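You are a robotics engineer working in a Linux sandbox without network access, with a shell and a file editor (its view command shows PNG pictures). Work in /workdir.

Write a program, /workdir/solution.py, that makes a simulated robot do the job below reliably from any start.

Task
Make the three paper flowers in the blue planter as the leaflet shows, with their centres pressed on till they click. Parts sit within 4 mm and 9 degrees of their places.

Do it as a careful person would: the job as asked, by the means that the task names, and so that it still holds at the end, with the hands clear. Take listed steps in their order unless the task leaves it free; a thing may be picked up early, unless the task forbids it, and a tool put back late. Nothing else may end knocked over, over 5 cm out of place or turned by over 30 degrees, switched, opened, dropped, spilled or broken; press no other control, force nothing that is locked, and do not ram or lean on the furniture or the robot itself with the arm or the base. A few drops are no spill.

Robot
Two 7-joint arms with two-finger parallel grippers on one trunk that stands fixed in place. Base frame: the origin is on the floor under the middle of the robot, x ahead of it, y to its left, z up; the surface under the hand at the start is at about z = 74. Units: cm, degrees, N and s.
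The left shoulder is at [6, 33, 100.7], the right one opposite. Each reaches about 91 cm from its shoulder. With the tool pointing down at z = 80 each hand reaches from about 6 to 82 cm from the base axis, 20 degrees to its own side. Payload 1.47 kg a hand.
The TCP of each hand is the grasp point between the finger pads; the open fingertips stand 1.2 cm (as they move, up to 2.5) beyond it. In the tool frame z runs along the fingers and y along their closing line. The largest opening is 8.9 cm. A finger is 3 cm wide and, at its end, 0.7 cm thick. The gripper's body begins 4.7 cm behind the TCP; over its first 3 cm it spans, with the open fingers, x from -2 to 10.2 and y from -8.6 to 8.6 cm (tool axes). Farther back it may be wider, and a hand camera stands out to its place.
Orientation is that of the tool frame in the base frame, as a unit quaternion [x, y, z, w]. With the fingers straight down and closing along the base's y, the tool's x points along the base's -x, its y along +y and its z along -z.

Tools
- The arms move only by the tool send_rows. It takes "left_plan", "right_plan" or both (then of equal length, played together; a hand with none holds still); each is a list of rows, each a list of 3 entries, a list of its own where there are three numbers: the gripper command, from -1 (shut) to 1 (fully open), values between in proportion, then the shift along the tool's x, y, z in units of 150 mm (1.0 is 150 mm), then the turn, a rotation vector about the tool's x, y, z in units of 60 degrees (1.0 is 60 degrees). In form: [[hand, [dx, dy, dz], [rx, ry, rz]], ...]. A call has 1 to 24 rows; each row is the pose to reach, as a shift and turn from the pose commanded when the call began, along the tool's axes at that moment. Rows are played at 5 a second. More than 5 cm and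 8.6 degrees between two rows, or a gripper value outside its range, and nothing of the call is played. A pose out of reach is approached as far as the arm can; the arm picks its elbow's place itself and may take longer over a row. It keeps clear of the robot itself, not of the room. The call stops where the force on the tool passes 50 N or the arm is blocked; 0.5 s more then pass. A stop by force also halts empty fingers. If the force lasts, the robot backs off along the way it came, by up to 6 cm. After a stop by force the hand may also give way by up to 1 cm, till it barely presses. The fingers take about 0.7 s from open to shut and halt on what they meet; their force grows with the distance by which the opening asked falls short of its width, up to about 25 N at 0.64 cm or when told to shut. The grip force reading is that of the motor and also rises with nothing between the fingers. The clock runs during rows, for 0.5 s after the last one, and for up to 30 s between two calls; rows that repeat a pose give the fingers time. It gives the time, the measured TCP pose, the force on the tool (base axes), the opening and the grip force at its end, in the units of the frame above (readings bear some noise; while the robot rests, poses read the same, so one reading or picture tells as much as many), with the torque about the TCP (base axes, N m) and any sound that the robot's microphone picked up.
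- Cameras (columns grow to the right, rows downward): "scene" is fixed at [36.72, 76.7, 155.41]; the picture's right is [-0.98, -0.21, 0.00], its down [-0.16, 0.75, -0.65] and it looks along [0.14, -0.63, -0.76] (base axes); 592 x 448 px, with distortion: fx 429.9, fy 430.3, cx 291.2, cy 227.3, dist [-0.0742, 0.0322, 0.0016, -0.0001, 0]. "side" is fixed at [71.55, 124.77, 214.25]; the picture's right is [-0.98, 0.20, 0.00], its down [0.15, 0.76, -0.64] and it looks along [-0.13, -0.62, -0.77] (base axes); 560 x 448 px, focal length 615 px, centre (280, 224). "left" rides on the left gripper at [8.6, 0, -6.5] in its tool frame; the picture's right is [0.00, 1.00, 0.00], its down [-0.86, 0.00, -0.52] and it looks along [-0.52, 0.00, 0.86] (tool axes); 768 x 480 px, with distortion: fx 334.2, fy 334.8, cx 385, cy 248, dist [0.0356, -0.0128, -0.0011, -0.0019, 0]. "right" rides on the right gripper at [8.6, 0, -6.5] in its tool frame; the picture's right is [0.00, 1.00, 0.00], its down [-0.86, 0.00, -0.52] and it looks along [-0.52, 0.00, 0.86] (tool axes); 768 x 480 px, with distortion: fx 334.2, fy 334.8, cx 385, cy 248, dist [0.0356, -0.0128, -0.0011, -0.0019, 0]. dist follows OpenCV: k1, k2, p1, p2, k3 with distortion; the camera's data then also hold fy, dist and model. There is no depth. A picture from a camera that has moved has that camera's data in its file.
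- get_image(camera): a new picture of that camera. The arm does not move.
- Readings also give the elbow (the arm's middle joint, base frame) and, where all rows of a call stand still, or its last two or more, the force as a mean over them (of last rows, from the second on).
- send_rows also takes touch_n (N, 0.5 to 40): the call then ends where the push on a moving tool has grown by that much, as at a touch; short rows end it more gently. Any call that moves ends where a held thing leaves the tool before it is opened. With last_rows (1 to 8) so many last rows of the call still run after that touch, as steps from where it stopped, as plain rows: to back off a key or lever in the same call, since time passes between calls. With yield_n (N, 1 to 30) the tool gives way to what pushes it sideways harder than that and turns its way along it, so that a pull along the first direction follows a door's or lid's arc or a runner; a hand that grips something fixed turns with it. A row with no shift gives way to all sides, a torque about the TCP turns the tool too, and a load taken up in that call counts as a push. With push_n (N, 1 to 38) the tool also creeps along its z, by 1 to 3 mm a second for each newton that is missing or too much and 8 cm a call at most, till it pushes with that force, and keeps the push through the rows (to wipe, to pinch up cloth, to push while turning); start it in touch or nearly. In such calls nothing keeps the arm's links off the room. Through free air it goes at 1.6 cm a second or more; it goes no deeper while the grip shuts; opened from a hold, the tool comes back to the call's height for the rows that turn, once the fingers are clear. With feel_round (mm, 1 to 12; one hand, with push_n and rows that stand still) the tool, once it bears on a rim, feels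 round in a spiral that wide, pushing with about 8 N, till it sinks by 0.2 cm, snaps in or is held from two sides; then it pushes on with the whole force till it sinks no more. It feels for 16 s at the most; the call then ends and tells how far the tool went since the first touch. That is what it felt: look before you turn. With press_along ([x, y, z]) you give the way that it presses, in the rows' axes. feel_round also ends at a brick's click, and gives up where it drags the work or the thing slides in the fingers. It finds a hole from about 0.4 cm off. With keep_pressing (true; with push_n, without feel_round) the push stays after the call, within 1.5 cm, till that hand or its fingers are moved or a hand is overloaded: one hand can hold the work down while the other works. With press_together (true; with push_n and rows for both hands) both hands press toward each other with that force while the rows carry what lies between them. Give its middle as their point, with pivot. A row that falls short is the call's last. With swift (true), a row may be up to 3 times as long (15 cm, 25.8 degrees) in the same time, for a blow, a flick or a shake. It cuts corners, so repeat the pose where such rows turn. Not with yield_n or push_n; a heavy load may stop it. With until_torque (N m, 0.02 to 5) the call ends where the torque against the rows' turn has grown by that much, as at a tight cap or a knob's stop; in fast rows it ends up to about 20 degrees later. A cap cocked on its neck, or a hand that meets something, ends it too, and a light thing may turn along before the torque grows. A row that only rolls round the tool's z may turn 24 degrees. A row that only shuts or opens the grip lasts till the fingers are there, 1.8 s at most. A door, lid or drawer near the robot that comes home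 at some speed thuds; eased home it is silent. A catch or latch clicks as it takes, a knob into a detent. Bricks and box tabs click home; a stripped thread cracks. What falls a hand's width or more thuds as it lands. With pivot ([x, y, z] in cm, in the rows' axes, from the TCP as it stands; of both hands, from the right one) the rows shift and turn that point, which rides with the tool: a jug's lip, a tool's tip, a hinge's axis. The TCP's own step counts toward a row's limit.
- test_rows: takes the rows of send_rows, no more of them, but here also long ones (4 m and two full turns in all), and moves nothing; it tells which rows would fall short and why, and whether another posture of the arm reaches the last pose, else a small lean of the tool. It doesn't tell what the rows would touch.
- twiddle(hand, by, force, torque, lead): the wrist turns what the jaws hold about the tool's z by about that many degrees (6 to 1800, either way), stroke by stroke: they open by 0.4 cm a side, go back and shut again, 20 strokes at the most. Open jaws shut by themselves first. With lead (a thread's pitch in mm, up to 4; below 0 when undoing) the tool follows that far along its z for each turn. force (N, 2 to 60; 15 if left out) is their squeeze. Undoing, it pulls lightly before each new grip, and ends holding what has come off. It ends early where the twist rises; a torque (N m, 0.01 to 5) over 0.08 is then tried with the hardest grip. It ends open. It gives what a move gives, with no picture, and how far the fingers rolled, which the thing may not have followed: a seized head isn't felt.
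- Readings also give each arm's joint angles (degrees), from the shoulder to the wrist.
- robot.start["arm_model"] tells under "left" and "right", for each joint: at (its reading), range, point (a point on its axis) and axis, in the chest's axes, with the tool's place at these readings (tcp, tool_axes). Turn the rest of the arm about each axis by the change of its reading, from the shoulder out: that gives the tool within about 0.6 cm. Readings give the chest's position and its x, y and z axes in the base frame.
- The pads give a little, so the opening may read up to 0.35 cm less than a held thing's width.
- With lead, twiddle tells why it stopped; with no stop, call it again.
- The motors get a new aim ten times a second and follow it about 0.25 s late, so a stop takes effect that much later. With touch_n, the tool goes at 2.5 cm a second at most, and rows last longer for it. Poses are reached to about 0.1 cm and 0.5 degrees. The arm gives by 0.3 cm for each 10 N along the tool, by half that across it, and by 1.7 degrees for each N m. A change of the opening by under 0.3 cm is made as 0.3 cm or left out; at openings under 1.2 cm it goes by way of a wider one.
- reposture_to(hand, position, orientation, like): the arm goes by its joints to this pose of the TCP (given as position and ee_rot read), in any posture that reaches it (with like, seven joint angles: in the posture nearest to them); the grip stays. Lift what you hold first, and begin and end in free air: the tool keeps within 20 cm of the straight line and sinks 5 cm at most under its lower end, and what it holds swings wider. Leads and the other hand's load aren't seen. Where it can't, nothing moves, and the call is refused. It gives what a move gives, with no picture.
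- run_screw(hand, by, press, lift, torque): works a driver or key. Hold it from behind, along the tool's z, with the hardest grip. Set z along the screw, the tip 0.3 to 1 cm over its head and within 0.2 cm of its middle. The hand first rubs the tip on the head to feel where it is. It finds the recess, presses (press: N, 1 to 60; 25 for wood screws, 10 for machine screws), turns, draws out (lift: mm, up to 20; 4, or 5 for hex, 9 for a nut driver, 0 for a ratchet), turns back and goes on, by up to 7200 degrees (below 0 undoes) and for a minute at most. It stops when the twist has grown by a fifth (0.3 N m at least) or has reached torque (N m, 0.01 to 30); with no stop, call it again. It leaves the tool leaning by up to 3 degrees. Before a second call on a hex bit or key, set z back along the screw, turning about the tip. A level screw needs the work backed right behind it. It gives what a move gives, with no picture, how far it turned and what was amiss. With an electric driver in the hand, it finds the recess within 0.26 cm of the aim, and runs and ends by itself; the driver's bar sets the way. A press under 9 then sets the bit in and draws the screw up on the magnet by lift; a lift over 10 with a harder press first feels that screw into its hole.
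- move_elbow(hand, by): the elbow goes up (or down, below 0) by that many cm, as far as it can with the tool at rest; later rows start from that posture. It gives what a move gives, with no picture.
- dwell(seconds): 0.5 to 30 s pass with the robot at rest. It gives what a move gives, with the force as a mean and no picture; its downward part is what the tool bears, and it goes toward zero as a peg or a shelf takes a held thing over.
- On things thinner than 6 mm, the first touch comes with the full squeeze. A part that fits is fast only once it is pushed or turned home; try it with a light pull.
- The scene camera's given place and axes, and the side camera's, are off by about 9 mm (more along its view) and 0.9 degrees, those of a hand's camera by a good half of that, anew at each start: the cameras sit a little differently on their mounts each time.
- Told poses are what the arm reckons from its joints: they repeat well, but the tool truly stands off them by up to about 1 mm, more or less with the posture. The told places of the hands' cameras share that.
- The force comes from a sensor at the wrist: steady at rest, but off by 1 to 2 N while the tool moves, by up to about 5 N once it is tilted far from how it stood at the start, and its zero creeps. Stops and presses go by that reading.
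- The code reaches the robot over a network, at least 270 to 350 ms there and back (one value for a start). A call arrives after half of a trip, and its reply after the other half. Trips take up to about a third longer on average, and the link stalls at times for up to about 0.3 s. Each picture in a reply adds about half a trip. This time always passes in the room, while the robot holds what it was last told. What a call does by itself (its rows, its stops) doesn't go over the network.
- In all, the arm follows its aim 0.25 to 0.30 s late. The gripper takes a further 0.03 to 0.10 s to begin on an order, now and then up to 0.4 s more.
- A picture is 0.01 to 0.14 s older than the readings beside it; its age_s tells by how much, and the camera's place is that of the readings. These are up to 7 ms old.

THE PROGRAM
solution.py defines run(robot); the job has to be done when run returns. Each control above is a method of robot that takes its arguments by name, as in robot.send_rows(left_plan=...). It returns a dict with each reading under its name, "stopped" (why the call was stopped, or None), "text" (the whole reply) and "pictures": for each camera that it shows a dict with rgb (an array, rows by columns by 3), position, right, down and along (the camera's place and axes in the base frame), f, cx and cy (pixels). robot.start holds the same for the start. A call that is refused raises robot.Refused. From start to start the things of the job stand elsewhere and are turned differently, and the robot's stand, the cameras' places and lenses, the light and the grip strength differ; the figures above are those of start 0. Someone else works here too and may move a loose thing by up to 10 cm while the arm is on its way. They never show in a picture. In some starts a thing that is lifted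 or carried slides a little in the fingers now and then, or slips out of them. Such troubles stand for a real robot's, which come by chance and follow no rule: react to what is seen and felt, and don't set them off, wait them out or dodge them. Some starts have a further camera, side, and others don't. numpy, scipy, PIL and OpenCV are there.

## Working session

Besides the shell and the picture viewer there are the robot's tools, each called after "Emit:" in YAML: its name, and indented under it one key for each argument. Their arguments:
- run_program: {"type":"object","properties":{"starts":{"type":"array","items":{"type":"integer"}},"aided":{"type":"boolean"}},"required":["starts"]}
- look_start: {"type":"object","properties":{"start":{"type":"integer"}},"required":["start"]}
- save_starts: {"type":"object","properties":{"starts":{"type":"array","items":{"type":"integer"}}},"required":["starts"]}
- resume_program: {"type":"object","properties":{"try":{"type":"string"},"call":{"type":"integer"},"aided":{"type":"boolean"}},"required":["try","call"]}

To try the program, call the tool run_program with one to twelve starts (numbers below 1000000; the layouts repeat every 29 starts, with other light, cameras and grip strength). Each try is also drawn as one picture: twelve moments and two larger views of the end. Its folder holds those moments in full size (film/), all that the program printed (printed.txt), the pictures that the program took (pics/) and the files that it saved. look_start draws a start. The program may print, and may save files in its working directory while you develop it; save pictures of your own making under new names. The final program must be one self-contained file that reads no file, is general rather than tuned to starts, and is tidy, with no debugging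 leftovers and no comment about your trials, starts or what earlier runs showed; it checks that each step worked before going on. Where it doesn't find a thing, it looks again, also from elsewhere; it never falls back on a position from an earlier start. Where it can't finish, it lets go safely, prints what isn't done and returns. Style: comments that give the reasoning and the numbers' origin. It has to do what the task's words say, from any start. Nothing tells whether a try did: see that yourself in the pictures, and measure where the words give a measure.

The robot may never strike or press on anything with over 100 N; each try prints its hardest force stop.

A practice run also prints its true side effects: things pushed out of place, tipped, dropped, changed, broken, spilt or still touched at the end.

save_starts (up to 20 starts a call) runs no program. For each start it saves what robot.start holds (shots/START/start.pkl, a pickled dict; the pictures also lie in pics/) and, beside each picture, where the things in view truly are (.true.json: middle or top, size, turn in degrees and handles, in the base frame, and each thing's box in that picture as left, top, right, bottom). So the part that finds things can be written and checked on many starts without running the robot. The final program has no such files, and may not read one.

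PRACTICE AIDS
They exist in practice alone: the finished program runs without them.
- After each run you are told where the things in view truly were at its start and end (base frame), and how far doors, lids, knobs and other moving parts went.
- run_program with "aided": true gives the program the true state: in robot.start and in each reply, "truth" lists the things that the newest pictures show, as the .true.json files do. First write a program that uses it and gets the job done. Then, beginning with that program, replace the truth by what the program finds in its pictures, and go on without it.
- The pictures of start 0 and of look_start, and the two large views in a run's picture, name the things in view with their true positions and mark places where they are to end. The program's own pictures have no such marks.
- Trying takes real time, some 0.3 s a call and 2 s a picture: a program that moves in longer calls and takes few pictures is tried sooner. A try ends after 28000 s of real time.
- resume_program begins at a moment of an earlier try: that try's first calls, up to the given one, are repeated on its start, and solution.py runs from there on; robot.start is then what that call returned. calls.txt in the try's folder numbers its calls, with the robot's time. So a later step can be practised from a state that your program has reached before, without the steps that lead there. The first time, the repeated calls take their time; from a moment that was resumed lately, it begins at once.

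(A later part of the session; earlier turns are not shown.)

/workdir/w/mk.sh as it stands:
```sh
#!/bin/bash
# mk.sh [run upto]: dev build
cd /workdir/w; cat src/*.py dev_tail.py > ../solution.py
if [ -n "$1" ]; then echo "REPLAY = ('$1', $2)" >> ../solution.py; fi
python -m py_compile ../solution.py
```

```bash
cd /workdir/w; cat src/h_job.py
```

```text
# ---------------------------------------------------------------- the job

# How far a part in the fingers may be off: along the jaws, across them and along its axis, and about these.
FIRM = np.array([0.1, 0.08, 0.04, 0.2, 0.3, 3.0])
SLID = np.array([0.5, 0.3, 0.3, 1, 6, 16.0])
PLANTED = np.array([0.15, 0.15, 0.15, 2, 2, 6.0])   # a stem may lean in its hole by 2.6 degrees
# From this depth on a part is past the last rim that it can land on, and falls home if it is let go.
THREADED = {SHORT: 0.7, TALL: 0.7, LEAF: TIP + 0.7, LARGE: 0.7, SMALL: 0.7, CENTRE: 0.3}
TOUCH = 3.0
# Where to try when a part lands on a rim: a sunflower spiral, as a bore takes its stem from only 0.6 mm off.
PECKS = [apply(spin(137.5 * i), (0.05 * np.sqrt(i), 0, 0)) for i in range(8)]


class Job(Planner):

    def check_hold(self, arm):
        """See that the load is still in the fingers, and measure how it sits there. One picture tells
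        little of a tilt, so the part counts as sitting as it was grasped unless it has plainly slid."""
        self.check_grip(arm)
        thing, view = arm.load, arm.look()
        believed, jaws = view.tool @ arm.grasped, view.tool[:3, 1]
        across = np.cross(jaws, believed[:3, 2]) / norm(np.cross(jaws, believed[:3, 2]))
        axes = np.column_stack([across, np.cross(believed[:3, 2], across), believed[:3, 2]])
        joint = frame(apply(believed, waist(thing.kind)), axes)
        # A stem can slide a long way through the fingers, down to its tip.
        slides = range(6) if thing.kind in STEMS else () if thing.kind is CENTRE else (0,)
        guesses = [(0, FIRM)] + [(slid, SLID) for slid in slides]
        best = np.inf
        for slid, spread in guesses:
            thing.pose = believed @ frame(-UP * slid)
            if best > 0.05 and self.refine(thing, [view], spread, joint) and thing.misfit < best - 0.05:
                best, arm.hold = thing.misfit, inverse(view.tool) @ thing.pose
                arm.grasped = arm.grasped if spread is FIRM else arm.hold
        thing.pose = arm.pose @ arm.hold
        if best == np.inf:
            raise Trouble(f"the {thing} is not seen in the fingers")

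    def rise(self, arm, height, step=1.0):
        """Go straight up, as far as the arm reaches."""
        for part in (1, 0.75, 0.5, 0.25):
            if arm.solve(shifted(arm.pose, UP * height * part)) is not None:
                return arm.move(shifted(arm.pose, UP * height * part), step)

    def let_go(self, arm, height):
        thing, arm.load = arm.load, None
        arm.grip(opening_for(thing.kind))
        self.rise(arm, height)

    def take(self, thing, arm, yaw, pitch):
        """Go down on a part that has just been located, and shut the fingers on it."""
        kind, pose = thing.kind, grasp_pose(thing, yaw, pitch)
        over = self.headroom(thing, pose)
        self.travel(arm, shifted(pose, UP * over))
        before = thing.middle
        if not self.refine(thing, [arm.look()], np.array([0.3, 0.3, 0.02, 0.3, 0.3, 1.0]), frame(before)) \
                or norm(thing.middle - before) > 0.5:
            raise Trouble(f"the {thing} is no longer where it was")
        pose = grasp_pose(thing, yaw, pitch)
        arm.move(shifted(pose, UP * (over - 0.5)))
        if not arm.line(shifted(pose, UP * 1.3), 0.4, touch_n=TOUCH)["stopped"]:
            arm.line(pose, 0.1, touch_n=2.0)
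        # The pads must overlap the hub by 1.5 mm at least.
        if arm.pose[2, 3] - pose[2, 3] < (1.0 if kind in STEMS else kind.height - PINCH[kind] - 0.15):
            arm.grip(0)
            if abs(arm.gap - 2 * kind.radius) < 0.3:
                arm.load = thing
                arm.hold = arm.grasped = squared(kind, inverse(arm.pose) @ thing.pose)
                return
            arm.grip(opening_for(kind))
        arm.move(shifted(pose, UP * over), 1.0)
        raise Trouble(f"the fingers did not get hold of the {thing}")

    def examine(self, arm, thing, axes):
        """Locate a loose part from near. If it is gone, see whether the same pictures show it elsewhere."""
        views = self.stereo(arm, thing, axes)
        found = self.locate(thing, views)
        if not thing.sunk and (not found or thing.misfit > 0.1 or thing.kind is CENTRE):   # it may lie another way up
            found = self.make_out(thing, views)
        if not found:
            self.forget(thing)
            self.find_parts(views)
            raise Trouble(f"the {thing} is no longer where it was")

    def fetch(self, thing, along, grasp):
        """Look closely at a part and pick it up. Returns the grasp that was used."""
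        try:
            for _ in range(3):
                before, planned = thing.pose, grasp
                grasp.arm.grip(opening_for(thing.kind))
                self.examine(grasp.arm, thing, leaning(grasp.yaw, 0))
                grasp = self.choose(thing, along, [grasp.arm] if norm(thing.pose - before) < 0.5 else None)
                if grasp is None:
                    raise Trouble(f"no way to take hold of the {thing}")
                if grasp.arm is planned.arm and abs(wrap(grasp.yaw - planned.yaw)) < 50:
                    break
            self.take(thing, grasp.arm, grasp.yaw, grasp.pitch)
        except Trouble:
            thing.failed.append(leaning(planned.yaw, planned.pitch))
            raise
        sunk, thing.sunk, thing.failed = thing.sunk, 0.0, []
        self.rise(grasp.arm, sunk + 3.0, 0.6)
        self.check_hold(grasp.arm)
        return grasp

    def lay_down(self, arm):
        """Put the load on the table by touch, as it may hang lower than it is thought to."""
        thing, pose = arm.load, self.clearing(arm)
        self.travel(arm, shifted(pose, 5 * UP))
        if not arm.line(shifted(pose, 1.2 * UP), 0.3, touch_n=TOUCH)["stopped"]:
            arm.line(shifted(pose, -0.3 * UP), 0.1, touch_n=2.0)
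        self.let_go(arm, 7)
        self.examine(arm, thing, pose[:3, :3])

    def pivot(self, along):
        """The point about which a stem leans in its hole."""
        return self.hole(along) - UP * HOLE_DEPTH / 2

    def measure(self, thing, views, turns=(0,), heights=()):
        """Fit a mounted part, trying these turns on its seat, at these heights over it and where it was last known.
        A fit counts only if a part on a stem can be so: nearly level, over the hole, and not below its seat."""
        before, seat, fits = thing.pose, self.seat(thing.kind, thing.flower), []
        heights = [0] + [height for height in (*heights, self.errors(thing)[0]) if height > 0.5]
        for height, turn in itertools.product(heights, turns):
            thing.pose = frame(seat[:3, 3] + UP * height) @ spin(heading(before[:, 0]) + turn)
            if self.refine(thing, views, PLANTED, frame(self.pivot(thing.flower))):
                over, beside, _ = self.errors(thing)
                fits += [(thing.misfit, thing.pose)] * bool(thing.tilt < 15 and over > -0.6 and beside < 0.9)
        thing.misfit, thing.pose = min(fits, key=lambda found: found[0], default=(1.0, before))
        return bool(fits)

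    def verify(self, arm, thing, axes):
        """Measure a mounted part, looking again from elsewhere if the first pictures do not show it."""
        return any(self.measure(thing, views) for views in itertools.islice(self.sightings(arm, thing, axes), 3))

    def inspect(self, arm, thing, axes):
        """Measure the top part of a flower. If it is not there, either it or the planter has gone elsewhere."""
        if not self.verify(arm, thing, axes):
            if not self.follow_planter(arm):
                self.forget(thing)
            raise Trouble(f"the {thing} is not where it should be")

    def find_way_in(self, arm, along, axes):
        """Measure a flower as it stands. Returns the point where the next part enters, and the stem's direction."""
        flower, hole = self.flower(along), self.hole(along)
        if not flower:
            for views in itertools.islice(self.sightings(arm, Thing(HOLE, "dark", frame(hole)), axes), 2):
                found = [find_hole(view, hole) for view in views]
                if all(point is not None for point in found):
                    return np.mean(found, axis=0), UP
            self.follow_planter(arm)
            raise Trouble("the hole is not where it was")
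        top = flower[0] if flower[-1].kind is LEAF else flower[-1]   # the leaves sit too low to tell the lean
        if top is flower[-1] or not self.verify(arm, top, axes):
            self.inspect(arm, flower[-1], axes)
        axis = top.pose[:3, 2] if top.kind in STEMS else top.middle - self.pivot(along)
        axis = axis / norm(axis)
        height = self.seat(flower[0].kind, along)[2, 3] + flower[0].kind.height
        return top.middle + axis * (height - top.middle[2]), axis

    def slide(self, arm, start, axis, depth):
        """Lower the load along the stem's axis, gently where it may land. Returns how far below start it got."""
        def gone():
            return (start[:3, 3] - arm.load.pose[:3, 3]) @ axis

        # It may land as it enters, on the shoulder below the tip, and on its seat.
        stages = [(0.5, 0.1, TOUCH), (depth - 0.7, 0.3, TOUCH), (depth + 0.3, 0.1, TOUCH)]
        if arm.load.kind is LEAF:   # a firmer push takes it over the shoulder's very edge
            stages[1:1] = [(TIP - 0.5, 0.3, TOUCH), (TIP + 0.8, 0.1, 2 * TOUCH)]
        arm.move(shifted(start, -axis * gone()) @ inverse(arm.hold), 0.3)
        for end, step, force in stages:
            if end > gone() + 0.05 and arm.line(shifted(start, -axis * end) @ inverse(arm.hold), step, touch_n=force)["stopped"]:
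                break
        self.check_grip(arm)
        return gone()

    def insert(self, arm, start, axis, depth):
        """Feel the load down to its seat. Where it lands short, lift it a little and try beside."""
        arm.clicked = arm.load.clicked
        for offset in PECKS:
            if self.slide(arm, shifted(start, offset), axis, depth) > THREADED[arm.load.kind]:
                return True
            arm.move(shifted(arm.pose, 0.4 * axis), 0.2)
        arm.move(shifted(start, 2.5 * axis) @ inverse(arm.hold), 0.6)
        return False

    def release(self, arm, along):
        """Leave the load on its flower."""
        thing = arm.load
        thing.flower, thing.clicked, thing.sunk = along, arm.clicked, HOLE_DEPTH * (thing.kind in STEMS)
        self.let_go(arm, self.headroom(thing, arm.pose))

    def mount(self, arm, along, known):
        """Bring the load over its flower, slide it on, and let go. False if it cannot be done in this hold.
        known is the way in, if this arm has measured it already."""
        thing, depth = arm.load, self.way_in(arm.load.kind, along)
        for way in (known, None, None, None):
            berths = list(self.berths(arm, thing, arm.hold, along))
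            if not berths:
                return False
            seat = min(berths, key=lambda berth: berth[0])[1]
            entry, axis = way or self.find_way_in(arm, along, (seat @ inverse(arm.hold))[:3, :3])
            start = frame(entry, tipped(axis) @ seat[:3, :3])
            self.travel(arm, shifted(start, hover(thing.kind) * axis) @ inverse(arm.hold))
            self.check_hold(arm)
            arm.move(shifted(start, 0.8 * axis) @ inverse(arm.hold), 0.5)
            self.check_hold(arm)
            if self.insert(arm, start, axis, depth):
                self.release(arm, along)
                return True
        return False

    def errors(self, thing):
        """How far a mounted part is over its seat, beside it, and turned from its place."""
        seat = self.seat(thing.kind, thing.flower)
        turn = wrap(heading(thing.pose[:, 0]) - heading(seat[:, 0]), 360 / thing.kind.folds) if thing.kind.folds else 0
        return thing.pose[2, 3] - seat[2, 3], norm(thing.pose[:2, 3] - seat[:2, 3]), turn

    def seated(self, thing, margin=1.0):
        """Whether a part is down to within the task's 4 mm, and turned right to within this share of its 9 degrees."""
        height, _, turn = self.errors(thing)
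        return height < 0.4 and abs(turn) < 9 * margin

    def fell_home(self, kind, colour, along):
        """Whether a lost part is on its flower after all, having slipped out over it."""
        seat = self.seat(kind, along)
        thing = Thing(kind, colour, seat)
        thing.flower, thing.sunk = along, HOLE_DEPTH * (kind in STEMS)
        arm = self.nearest(seat[:3, 3])
        views = self.stereo(arm, thing, leaning(self.far_side(arm, seat[:3, 3]), 0))
        shoulder = [self.way_in(kind, along) - TIP] * (kind is LEAF)   # a leaf pair may rest on the top of the shaft
        self.measure(thing, views, range(0, 360 // kind.folds, 15) if kind.folds else [0], shoulder)
        self.things += [thing] * bool(thing.misfit < MISFIT / 2)
        return thing in self.things

    def nearest(self, point):
        return min(self.arms, key=lambda arm: norm(arm.shoulder - point) + 8 * (norm(arm.pose - self.home(arm)) < 1))

    def add(self, kind, colour, along):
        """Make one attempt at adding a part to a flower."""
        if self.missing(kind, colour) and self.fell_home(kind, colour, along):
            return
        self.search(kind, colour)
        loose = [thing for thing in self.things if (thing.kind, thing.colour, thing.flower) == (kind, colour, None)]
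        if not loose:
            raise Trouble(f"no {colour} {kind.name} is in sight")
        thing = min(loose, key=lambda thing: len(thing.failed) * 15 + thing.middle[0])
        # The flower is measured first, while nothing in the fingers hides it.
        planned = self.choose(thing, along)
        if planned is None:
            return self.make_room(thing)
        ways = {} if planned.berth is None else {planned.arm: self.find_way_in(planned.arm, along, planned.berth)}
        grasp = self.fetch(thing, along, planned)
        if grasp.berth is not None and self.mount(grasp.arm, along, ways.get(grasp.arm)):
            self.inspect(grasp.arm, thing, grasp.arm.pose[:3, :3])

    def adjust(self, thing):
        """Take hold of a part on its flower, lift it a little, turn it towards its place and lower it."""
        kind, along = thing.kind, thing.flower
        turn = np.clip(-self.errors(thing)[2], -30, 30)
        cloud = {arm: self.cloud(arm, self.flower(along)) for arm in self.arms}
        for _, arm, yaw, pitch in self.grasps(thing):
            poses = [shifted(grasp_pose(thing, yaw + turn, pitch), UP * rise) for rise in (0, self.way_in(kind, along) + 2)]
            if self.strain(arm, poses, opening_for(kind), cloud[arm], self.mates(thing)) < np.inf:
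                break
        else:
            raise Trouble(f"no way to take hold of the {thing} on its flower")
        arm.grip(opening_for(kind))
        self.inspect(arm, thing, leaning(yaw, 0))
        axis = thing.pose[:3, 2]
        start = frame(thing.pose[:3, 3] + axis * (self.way_in(kind, along) - self.errors(thing)[0]), thing.pose[:3, :3])
        start = start @ spin(np.clip(-self.errors(thing)[2], -30, 30))
        self.take(thing, arm, yaw, pitch)
        arm.move(shifted(arm.pose, 0.25 * axis), 0.1)
        thing.flower = None
        if self.insert(arm, start, axis, self.way_in(kind, along)):
            self.release(arm, along)
            self.inspect(arm, thing, arm.pose[:3, :3])

    def press(self, along):
        """Push a centre straight down with the shut fingertips, harder step by step, till it clicks.
        A stem has play in its hole, so the fingertips also draw the flower upright and keep it so."""
        centre = self.flower(along)[-1]
        options = []
        for arm, yaw in itertools.product(self.arms, range(0, 360, 15)):
            pose = frame(centre.middle + UP * (CENTRE.height / 2 + fingertip(0)), leaning(yaw, 0))
            cost = self.strain(arm, [pose, shifted(pose, 4 * UP)], 0, self.cloud(arm, self.flower(along)))
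            options.append((cost + norm(centre.middle - arm.shoulder) / 30 + (arm is not self.nearest(centre.middle)), arm, yaw))
        cost, arm, yaw = min(options, key=lambda option: option[0])
        if cost == np.inf:
            raise Trouble("no room to press the centre")
        arm.grip(0)
        self.find_way_in(arm, along, leaning(yaw, 0))
        pose = frame(apply(centre.pose, UP * CENTRE.height) + UP * fingertip(0), leaning(yaw, 0))
        self.travel(arm, shifted(pose, 3 * UP))
        arm.look()
        arm.move(shifted(pose, 0.8 * UP))
        arm.clicked = centre.clicked
        if arm.line(shifted(pose, -0.6 * UP), 0.1, touch_n=2.0)["stopped"]:
            upright, given = (self.hole(along) - arm.pose[:3, 3]) * [1, 1, 0], np.zeros(3)
            arm.send([shifted(arm.pose, upright * part) for part in (0, 0, 0.25, 0.5, 0.75, 1, 1)], push_n=4)
            for force in (8, 13, 18, 23, 28, 33, 38, 38):
                if arm.clicked:
                    break
                # The arm gives sideways under the push. Each step takes that back, and the last call undoes it.
                back = (self.hole(along) - arm.pose[:3, 3]) * [1.3, 1.3, 0]
                given += back
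                arm.send([shifted(arm.pose, back)] * 8, push_n=force)
            arm.send([shifted(arm.pose, -given * min(row / 4, 1)) for row in range(1, 9)], push_n=1)
        centre.clicked = arm.clicked
        arm.move(shifted(arm.pose, 4 * UP), 0.5)
        self.inspect(arm, centre, pose[:3, :3])

    def review(self, along):
        """Measure all that shows of a flower once more, as later steps may have shifted its parts."""
        _, leaves, *rings, centre = self.flower(along)
        arm = self.nearest(centre.middle)
        axes = leaning(self.far_side(arm, centre.middle), 0)
        views = self.stereo(arm, centre, axes)
        for ring in rings:
            self.measure(ring, views)
        if not self.measure(centre, views):
            self.inspect(arm, centre, axes)
        self.measure(leaves, self.stereo(arm, leaves, axes))

    def unload(self):
        for arm in self.arms:
            if arm.load and not self.dropped(arm):
                self.lay_down(arm)

    def move_aside(self, thing):
        grasp = self.choose(thing, None)
        if grasp is None:
            return self.make_room(thing)
        self.fetch(thing, None, grasp)

    def make_room(self, thing):
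        """No hand can get at a part. Take away the neighbour that is in the way, or else draw the part into
        the open under a light push of the fingertips, whose rubber grips better than the table does."""
        arm = self.nearest(thing.middle)
        self.examine(arm, thing, leaning(self.far_side(arm, thing.middle), 0))
        if self.choose(thing, None):
            return
        if other := self.obstacle(thing):
            return self.move_aside(other)
        arm, pose, shift = self.dragging(thing)
        arm.grip(0)
        self.travel(arm, shifted(pose, shift + 4 * UP))
        arm.move(shifted(pose, shift / 2 + 1.5 * UP), 0.8)
        arm.move(shifted(pose, 1.5 * UP), 0.8)
        if arm.line(shifted(pose, -0.6 * UP), 0.1, touch_n=2.0)["stopped"]:
            arm.move(shifted(arm.pose, -0.08 * UP))   # some 3 N more, by the arm's give
            arm.line(shifted(arm.pose, shift), 0.4, touch_n=10)
            thing.pose = shifted(thing.pose, (arm.pose - pose)[:3, 3] * [1, 1, 0])
        arm.move(shifted(pose, (arm.pose - pose)[:3, 3] * [1, 1, 0] + 1.5 * UP), 0.8)
        arm.move(shifted(pose, shift + 4 * UP), 0.8)
        self.examine(arm, thing, leaning(self.far_side(arm, thing.middle), 0))

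    def tasks(self):
        """What is left to do, in the leaflet's order, as (action, its arguments, the tries allowed). Parts are
        set right while they are on top, and to well within the tolerance, as later steps may shift them a little."""
        for thing in self.things if len(self.flower(HOLES[-1])) == 0 else ():
            if thing.kind.bore and self.cramped(thing):
                yield self.move_aside, (thing,), 2
        for number, step in enumerate(STEPS):
            for along, (kind, colour) in zip(HOLES, step):
                flower = self.flower(along)
                if len(flower) == number:
                    yield self.add, (kind, colour, along), 12
                elif len(flower) == number + 1 and not self.seated(flower[-1], 0.6):
                    yield self.adjust, (flower[-1],), 5
        for along in HOLES:
            flower = self.flower(along)
            if len(flower) == len(STEPS) and (not flower[-1].clicked or self.errors(flower[-1])[1] > 0.22):
                yield self.press, (along,), 4
        for along in HOLES:
            if len(self.flower(along)) == len(STEPS):
                yield self.review, (along,), 1

    def make_flowers(self):
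        self.survey()
        tries = collections.Counter()
        for _ in range(100):   # some twenty tasks, and room for repeats
            task = next((task for task in self.tasks() if tries[task] < task[2]), None)
            if task is None:
                return
            tries[task] += 1
            try:
                self.unload()
                task[0](*task[1])
                self.unload()
            except Trouble as trouble:
                print(f"Trying again: {trouble}.")

    def shortfalls(self):
        """What is not as it should be, by the newest measurement of each part."""
        for along, name in zip(HOLES, ("first end", "other end", "middle")):
            flower = self.flower(along)
            for kind, colour in [step[HOLES.index(along)] for step in STEPS[len(flower):]]:
                yield f"the {name} flower lacks its {colour} {kind.name}"
            for thing in flower:
                if not self.seated(thing) or self.errors(thing)[1] > 0.4:
                    yield f"the {thing} of the {name} flower is out of place"
                elif thing.kind is CENTRE and not thing.clicked:
                    yield f"the centre of the {name} flower has not clicked"

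    def stand_back(self):
        """Put down whatever is held, on the spot if there is no way elsewhere, and take both hands away."""
        def lower(arm):
            if arm.load:
                arm.line(shifted(arm.pose, UP * (TABLE - arm.load.cloud[:, 2].min())), 0.3, touch_n=TOUCH)
                self.let_go(arm, 7)

        for action in [self.unload] + [functools.partial(step, arm) for step in (lower, self.park) for arm in self.arms]:
            try:
                action()
            except Trouble as trouble:
                print(f"Cannot stand back fully: {trouble}.")


def run(robot):
    job = Job(robot)
    try:
        job.make_flowers()
    except Trouble as trouble:
        print(f"Giving up: {trouble}.")
    finally:
        job.stand_back()
    shortfalls = list(job.shortfalls())
    print("Not done: " + "; ".join(shortfalls) + "." if shortfalls else "Done: the three flowers are made.")
```

```bash
cd /workdir/w; cat dev_tail.py t_drop.py score.py; ./mk.sh; tail -3 ../solution.py
```

```text
# ---- dev only
import pickle, time, traceback, os, glob
np.set_printoptions(precision=2, suppress=True, linewidth=170)
REPLAY = None
JOINTS = lambda kw: next((np.round(r[kw.get('hand', 'left') + '_joint angles']) for n, k, r in ROBOT.log[::-1] if n != 'get_image'), '')
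class Done(BaseException): pass
class Rec:
    """records replies"""
    def __init__(s, robot, n=0, start=None):
        s._r = robot; s.log = []; s.n = s.n0 = n; s.start = start or robot.start; s.snaps = []; s.rooms = []
        s.Refused = robot.Refused if robot else type('Refused', (Exception,), {})
    def __getattr__(s, name):
        def g(**kw):
            if s._r is None: raise Done()
            s.n += 1
            try: r = getattr(s._r, name)(**kw)
            except s.Refused as e:
                s.n -= 1; print('   [%d] REFUSED' % s.n, name, str(e)[:200], np.round(kw.get('like', 0)), JOINTS(kw)); raise
            q = dict(r)
            if r.get('pictures'): q['pictures'] = {c: {k: v for k, v in p.items() if k != 'rgb'} for c, p in r['pictures'].items()}
            s.log.append((name, kw, q))
            odd = [l for l in r['text'].split('\n') if l and not l.startswith(('left_', 'right_', 'chest', 'clock', 'truth', 'stopped'))]
            if odd and name != 'get_image' and any('leant' in l or 'heard' in l or 'short' in l for l in odd): print('   [%d]' % s.n, name, [l[:130] for l in odd][:3])
            if r.get('stopped') and 'as much as was asked' not in r['stopped']: print('   [%d] STOP' % s.n, name, r['stopped'][:150])
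            return r
        return g
    def save(s):
        pickle.dump(dict(start=s.start, log=s.log, n0=s.n0, snaps=s.snaps, rooms=s.rooms, base=REPLAY), open('rec.pkl', 'wb'))
KINDS = {k.name: k for k in (PLANTER, SOCKET, HOLE, SHORT, TALL, LEAF, LARGE, SMALL, CENTRE)}
def _td(t): return copy.deepcopy(dict(vars(t), kind=t.kind.name))
def _dt(d):
    t = Thing(KINDS[d['kind']], d['colour'], d['pose']); vars(t).update(copy.deepcopy(d), kind=t.kind, pose=rigid(d['pose'])); return t
def snap(b, what, thing=None, views=(), **more):
    ix = lambda t: next((i for i, u in enumerate(b.things) if u is t), None)
    if not ROBOT.rooms or ROBOT.rooms[-1] is not b.room: ROBOT.rooms.append(b.room)
    ROBOT.snaps.append(dict(what=what, n=ROBOT.n, things=[_td(t) for t in b.things], planter=_td(b.planter), room=len(ROBOT.rooms) - 1,
        readings={k: v for k, v in b.arms[0].readings.items() if k not in ('pictures', 'arm_model')},
        arms=[copy.deepcopy(dict({k: v for k, v in vars(a).items() if k not in ('robot', 'readings', 'view', 'load')}, load=ix(a.load))) for a in b.arms],
        thing=None if thing is None else ix(thing) if ix(thing) is not None else _td(thing),
        views=[(getattr(v, 'n', 0), v.arm.name, v.gap, ix(v.load), v.hold) for v in views], more=copy.deepcopy(more)))
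def restore(R, S, robot):
    b = Job(robot); b.things = [_dt(d) for d in S['things']]; b.room = R['rooms'][S['room']]
    b.planter = b.things[0] if b.things else _dt(S['planter']); b.arms[0].readings.update(S['readings'])
    for a, d in zip(b.arms, S['arms']):
        lim = a.limits; vars(a).update(d); a.limits = lim; a.hold = a.hold if a.hold is None else rigid(a.hold); a.grasped = a.hold if a.grasped is None else a.grasped; a.load = None if d['load'] is None else b.things[d['load']]
    A = {a.name: a for a in b.arms}; views = []
    for n, name, gap, load, hold in S['views']:
        v = View(rgb(R['log'][n - R['n0'] - 1][2]['pictures'][name]) if n else R['start']['pictures'][name], A[name]); v.n = n
        v.gap, v.load, v.hold = gap, None if load is None else b.things[load], hold; views.append(v)
    t = S['thing']
    return b, None if t is None else b.things[t] if isinstance(t, int) else _dt(t), views
_vinit = View.__init__
def _vi(self, *a):
    _vinit(self, *a); self.n = ROBOT.n
View.__init__ = _vi
def before(cls, name, pre):
    f = getattr(cls, name)
    def g(self, *a, **k):
        pre(self, *a, **k); return f(self, *a, **k)
    setattr(cls, name, g)
before(Bench, 'refine', lambda b, t, views, spread, joint=None: snap(b, 'refine', t, views, spread=spread, joint=joint))
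before(Bench, 'find_parts', lambda b, views: snap(b, 'find_parts', None, views))
before(Bench, 'map_room', lambda b, views: snap(b, 'map_room', None, views))
before(Bench, 'calibrate', lambda b, arm, views: snap(b, 'calibrate', None, views, arm=arm.name))
before(Job, 'add', lambda b, *a: snap(b, 'add'))
before(Job, 'press', lambda b, *a: snap(b, 'add'))
before(Job, 'fetch', lambda b, t, along, g: snap(b, 'fetch', t, along=along))
before(Job, 'mount', lambda b, arm, along, k: snap(b, 'mount', arm.load, along=along))
def load_rec(d):
    d = glob.glob(f'/workdir/runs/{d}')[0]; R = pickle.load(open(d + '/rec.pkl', 'rb'))
    files = [f for f in sorted(glob.glob(d + '/pics/*.png'), key=lambda f: int(os.path.basename(f).split('_')[0])) if not os.path.basename(f).startswith('000_')]
    k = len(files) - sum(len(r.get('pictures') or {}) for _, _, r in R['log'])
    for name, kw, r in R['log']:
        if isinstance(r, dict) and r.get('pictures'):
            for c, p in r['pictures'].items():
                if 'file' not in p: p['file'] = files[k]; assert c in files[k]; k += 1
    return R
def rgb(p):
    if 'rgb' not in p: p['rgb'] = cv2.imread(p['file'])[:, :, ::-1].copy()
    return p
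TN = {'planter': 'flower planter', 'large ring': 'large petal ring', 'small ring': 'small petal ring', 'centre': 'flower centre'}
def cmp(t, T):
    c = [u for u in T or [] if u['name'] == TN.get(t.kind.name, t.kind.name)]
    s = f"{str(t):17} {t.pose[:3,3].round(2)} y{heading(t.pose[:,0]):.0f} t{t.tilt:.0f} mf {getattr(t,'misfit',0):.2f}"
    if not c: return s
    m = apply(t.pose, UP * c[0]['size'][2] / 2); u = min(c, key=lambda u: norm(m - u['centre']))
    dy = wrap(heading(t.pose[:, 0]) - u['yaw'], 360 / t.kind.folds) if t.kind.folds else 0
    return s + f" | err {m-u['centre']} yaw {dy:.0f} tilt {u['tilt']}"
def trace(cls, name, after):
    f = getattr(cls, name)
    def g(self, *a, **k):
        r = f(self, *a, **k)
        s = after(self, r, *a, **k)
        if s: print('[%d] %s: %s' % (ROBOT.n, name, s))
        return r
    setattr(cls, name, g)
TR = lambda b: b.arms[0].readings.get('truth')
SURVEYED = [False]
def _survey(b, r):
    SURVEYED[0] = True
    return '\n' + '\n'.join('     ' + cmp(t, TR(b)) for t in b.things if t.kind is not SOCKET) + f'\n room {len(b.room)} clock {b.arms[0].readings["clock"]}'
trace(Bench, 'survey', _survey)
trace(Bench, 'calibrate', lambda b, r, arm, views: f'{arm.name} {r} n {len(views)} mount {arm.mount[:3,3]} {turn_of(arm.mount)} off {arm.offset[2]:.2f} {cmp(b.planter, TR(b))}')
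trace(Bench, 'refine', lambda b, r, t, views, *a: SURVEYED[0] and f'{len(views)}v {"" if r else "FAILED "}{cmp(t, TR(b))}')
trace(Planner, 'dragging', lambda b, r, t: f'{r[0].name} {r[1][:3,3]} {r[1][:3,2]} {r[2]}')
trace(Planner, 'obstacle', lambda b, r, t: str(r))
trace(Planner, 'choose', lambda b, r, t, *a: r and f'{t} {t.middle[:2].round(0)} cost {r[0]:.1f} {r[1].name} {r[2:4]} {r.berth is not None}')
trace(Job, 'take', lambda b, r, t, arm, yaw, pitch: f'gap {arm.gap} above plan {arm.pose[2,3]-grasp_pose(t,yaw,pitch)[2,3]:.2f} F {arm.force}')
trace(Job, 'check_hold', lambda b, r, arm, *a: f'waist {apply(arm.hold, waist(arm.load.kind))} lean {lean(arm.hold):.1f} roll {np.degrees(arm.hold[1,2]):.1f} gap {arm.gap}')
trace(Job, 'find_way_in', lambda b, r, arm, along, *a: f'entry {r[0]} less hole {(r[0]-b.hole(along))[:2]} axis {r[1]}')
trace(Job, 'slide', lambda b, r, arm, start, axis, depth: f'gone {r:.2f}/{depth:.2f} F {arm.force}')
trace(Job, 'inspect', lambda b, r, arm, t, *a: f'{t} errors {np.array(b.errors(t))} clock {arm.readings["clock"]} cpu {time.process_time():.0f}\n')
trace(Job, 'review', lambda b, r, along: str([np.round(b.errors(t), 1).tolist() for t in b.flower(along)]))
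trace(Job, 'press', lambda b, r, along: f'clicked {b.flower(along)[-1].clicked}')
trace(Job, 'lay_down', lambda b, r, arm: 'done')
trace(Job, 'fell_home', lambda b, r, *a: str(r))
trace(Bench, 'follow_planter', lambda b, r, *a: f'{r} {cmp(b.planter, TR(b))}')
trace(Bench, 'make_out', lambda b, r, t, views: SURVEYED[0] and f'{r} {cmp(t, TR(b))}')
before(Job, 'adjust', lambda b, t: (snap(b, 'add'), print('Adjusting', t, np.array(b.errors(t)))))
before(Bench, 'make_out', lambda b, t, views: snap(b, 'make_out', t, views))
before(Job, 'move_aside', lambda b, t: (snap(b, 'add'), print('Aside', t, t.middle)))
COUNT = collections.Counter()
def _add(b, kind, colour, along):
    COUNT[kind, along] += 1
    if COUNT[kind, along] > 7: raise Done()
before(Job, 'add', _add)
_run = run
def run(robot):
    global ROBOT, Job
    ROBOT = Rec(robot)
    if REPLAY:
        R = load_rec(REPLAY[0]); S = [S for S in R['snaps'] if S['n'] == REPLAY[1] and S['what'] in ('add', 'mount', 'fetch')][0]
        ROBOT = Rec(robot, S['n'], R['start']); job = restore(R, S, ROBOT)[0]; job.arms[0].readings.update(robot.start)
        job.survey = lambda: None; SURVEYED[0] = True; Job = lambda robot: job
    import sys, io; out = sys.stdout; sys.stdout = io.StringIO()
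    try: _run(ROBOT)
    except Done: print('cut short')
    except Exception: traceback.print_exc(file=__import__('sys').stdout)
    print('calls', ROBOT.n, 'cpu %.0f' % time.process_time())
    ROBOT.save(); text = sys.stdout.getvalue(); sys.stdout = out; open('log.txt', 'w').write(text)
    print('\n'.join(l[:75] for l in text.split('\n') if l.startswith(('Trying', 'Aside', 'Adjust', 'Cannot', 'The ', 'Giving', 'Not done', 'Done', 'cut', 'calls', 'Traceback')))[-400:])

_mf0 = Job.make_flowers
def _mf(self):
    arm = [a for a in self.arms if a.load][0]; t = arm.load; n = sum(u.flower is not None for u in self.things)
    x, y, z, yaw, pitch = DROP
    axes = leaning(yaw, pitch)
    self.travel(arm, frame(np.array([x, y, z]) - axes @ apply(arm.hold, t.kind.middle), axes))
    print('DROPPING', t, t.middle, t.tilt)
    arm.grip(4); arm.send([arm.pose] * 6); self.rise(arm, 8); arm.grip(0); self.dropped(arm)
    tasks = self.tasks
    def some():
        if sum(u.flower is not None for u in self.things) > n + MORE: raise Done()
        return tasks()
    self.tasks = some
    _mf0(self)
Job.make_flowers = _mf
Job.stand_back = lambda self: None
# score.py RUNGLOB : end state of aided runs by the last truth, and hazards in the log
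import sys,glob,pickle,numpy as np,re
wrap=lambda a,p:(a+p/2)%p-p/2
for d in sorted(glob.glob('/workdir/runs/'+sys.argv[1]+'*')):
    try: R=pickle.load(open(d+'/rec.pkl','rb'))
    except Exception: print(d,'no rec'); continue
    log=open(d+'/log.txt').read(); last={}
    for n,kw,r in R['log']:
        T=r.get('truth') or []
        for nm in set(u['name'] for u in T):
            c=[u for u in T if u['name']==nm]
            if len(c)>=(1 if nm in('flower planter','tall stem') else 2 if nm=='short stem' else 3): last[nm]=c
    s=''
    if 'flower planter' in last:
        P=last['flower planter'][0]; a=np.radians(P['yaw']); H=[np.array(P['centre'][:2])+k*np.array([np.cos(a),np.sin(a)]) for k in(-8.8,0,8.8)]
        for nm,per,off in(('leaf pair',180,35),('large petal ring',45,0),('small petal ring',60,0),('flower centre',0,0)):
            c=last.get(nm,[])
            s+=' %s %.2f'%(nm.split()[0],max([min(np.linalg.norm(np.array(u['centre'][:2])-h) for h in H) for u in c],default=-1))
            if per: s+='/%.0f'%max([abs(wrap(u['yaw']-P['yaw']-off,per)) for u in c],default=-1)
    F=max([np.linalg.norm(r.get(h+'_force',[0])) for n,kw,r in R['log'] for h in('left','right') if 'push_n' not in kw],default=0)
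    print(d[14:],'DONE' if 'Done:' in log else 'fail',s,'| calls',len(R['log']),'F %.0f'%F,'retry',log.count('Trying'),'slip',log.count('slipped'),'leant',log.count('leant'),'adj',log.count('Adjusting'),'pecks',log.count('slide:'),'lay',log.count('lay_down'))
    print('calls', ROBOT.n, 'cpu %.0f' % time.process_time())
    ROBOT.save(); text = sys.stdout.getvalue(); sys.stdout = out; open('log.txt', 'w').write(text)
    print('\n'.join(l[:75] for l in text.split('\n') if l.startswith(('Trying', 'Aside', 'Adjust', 'Cannot', 'The ', 'Giving', 'Not done', 'Done', 'cut', 'calls', 'Traceback')))[-400:])
```

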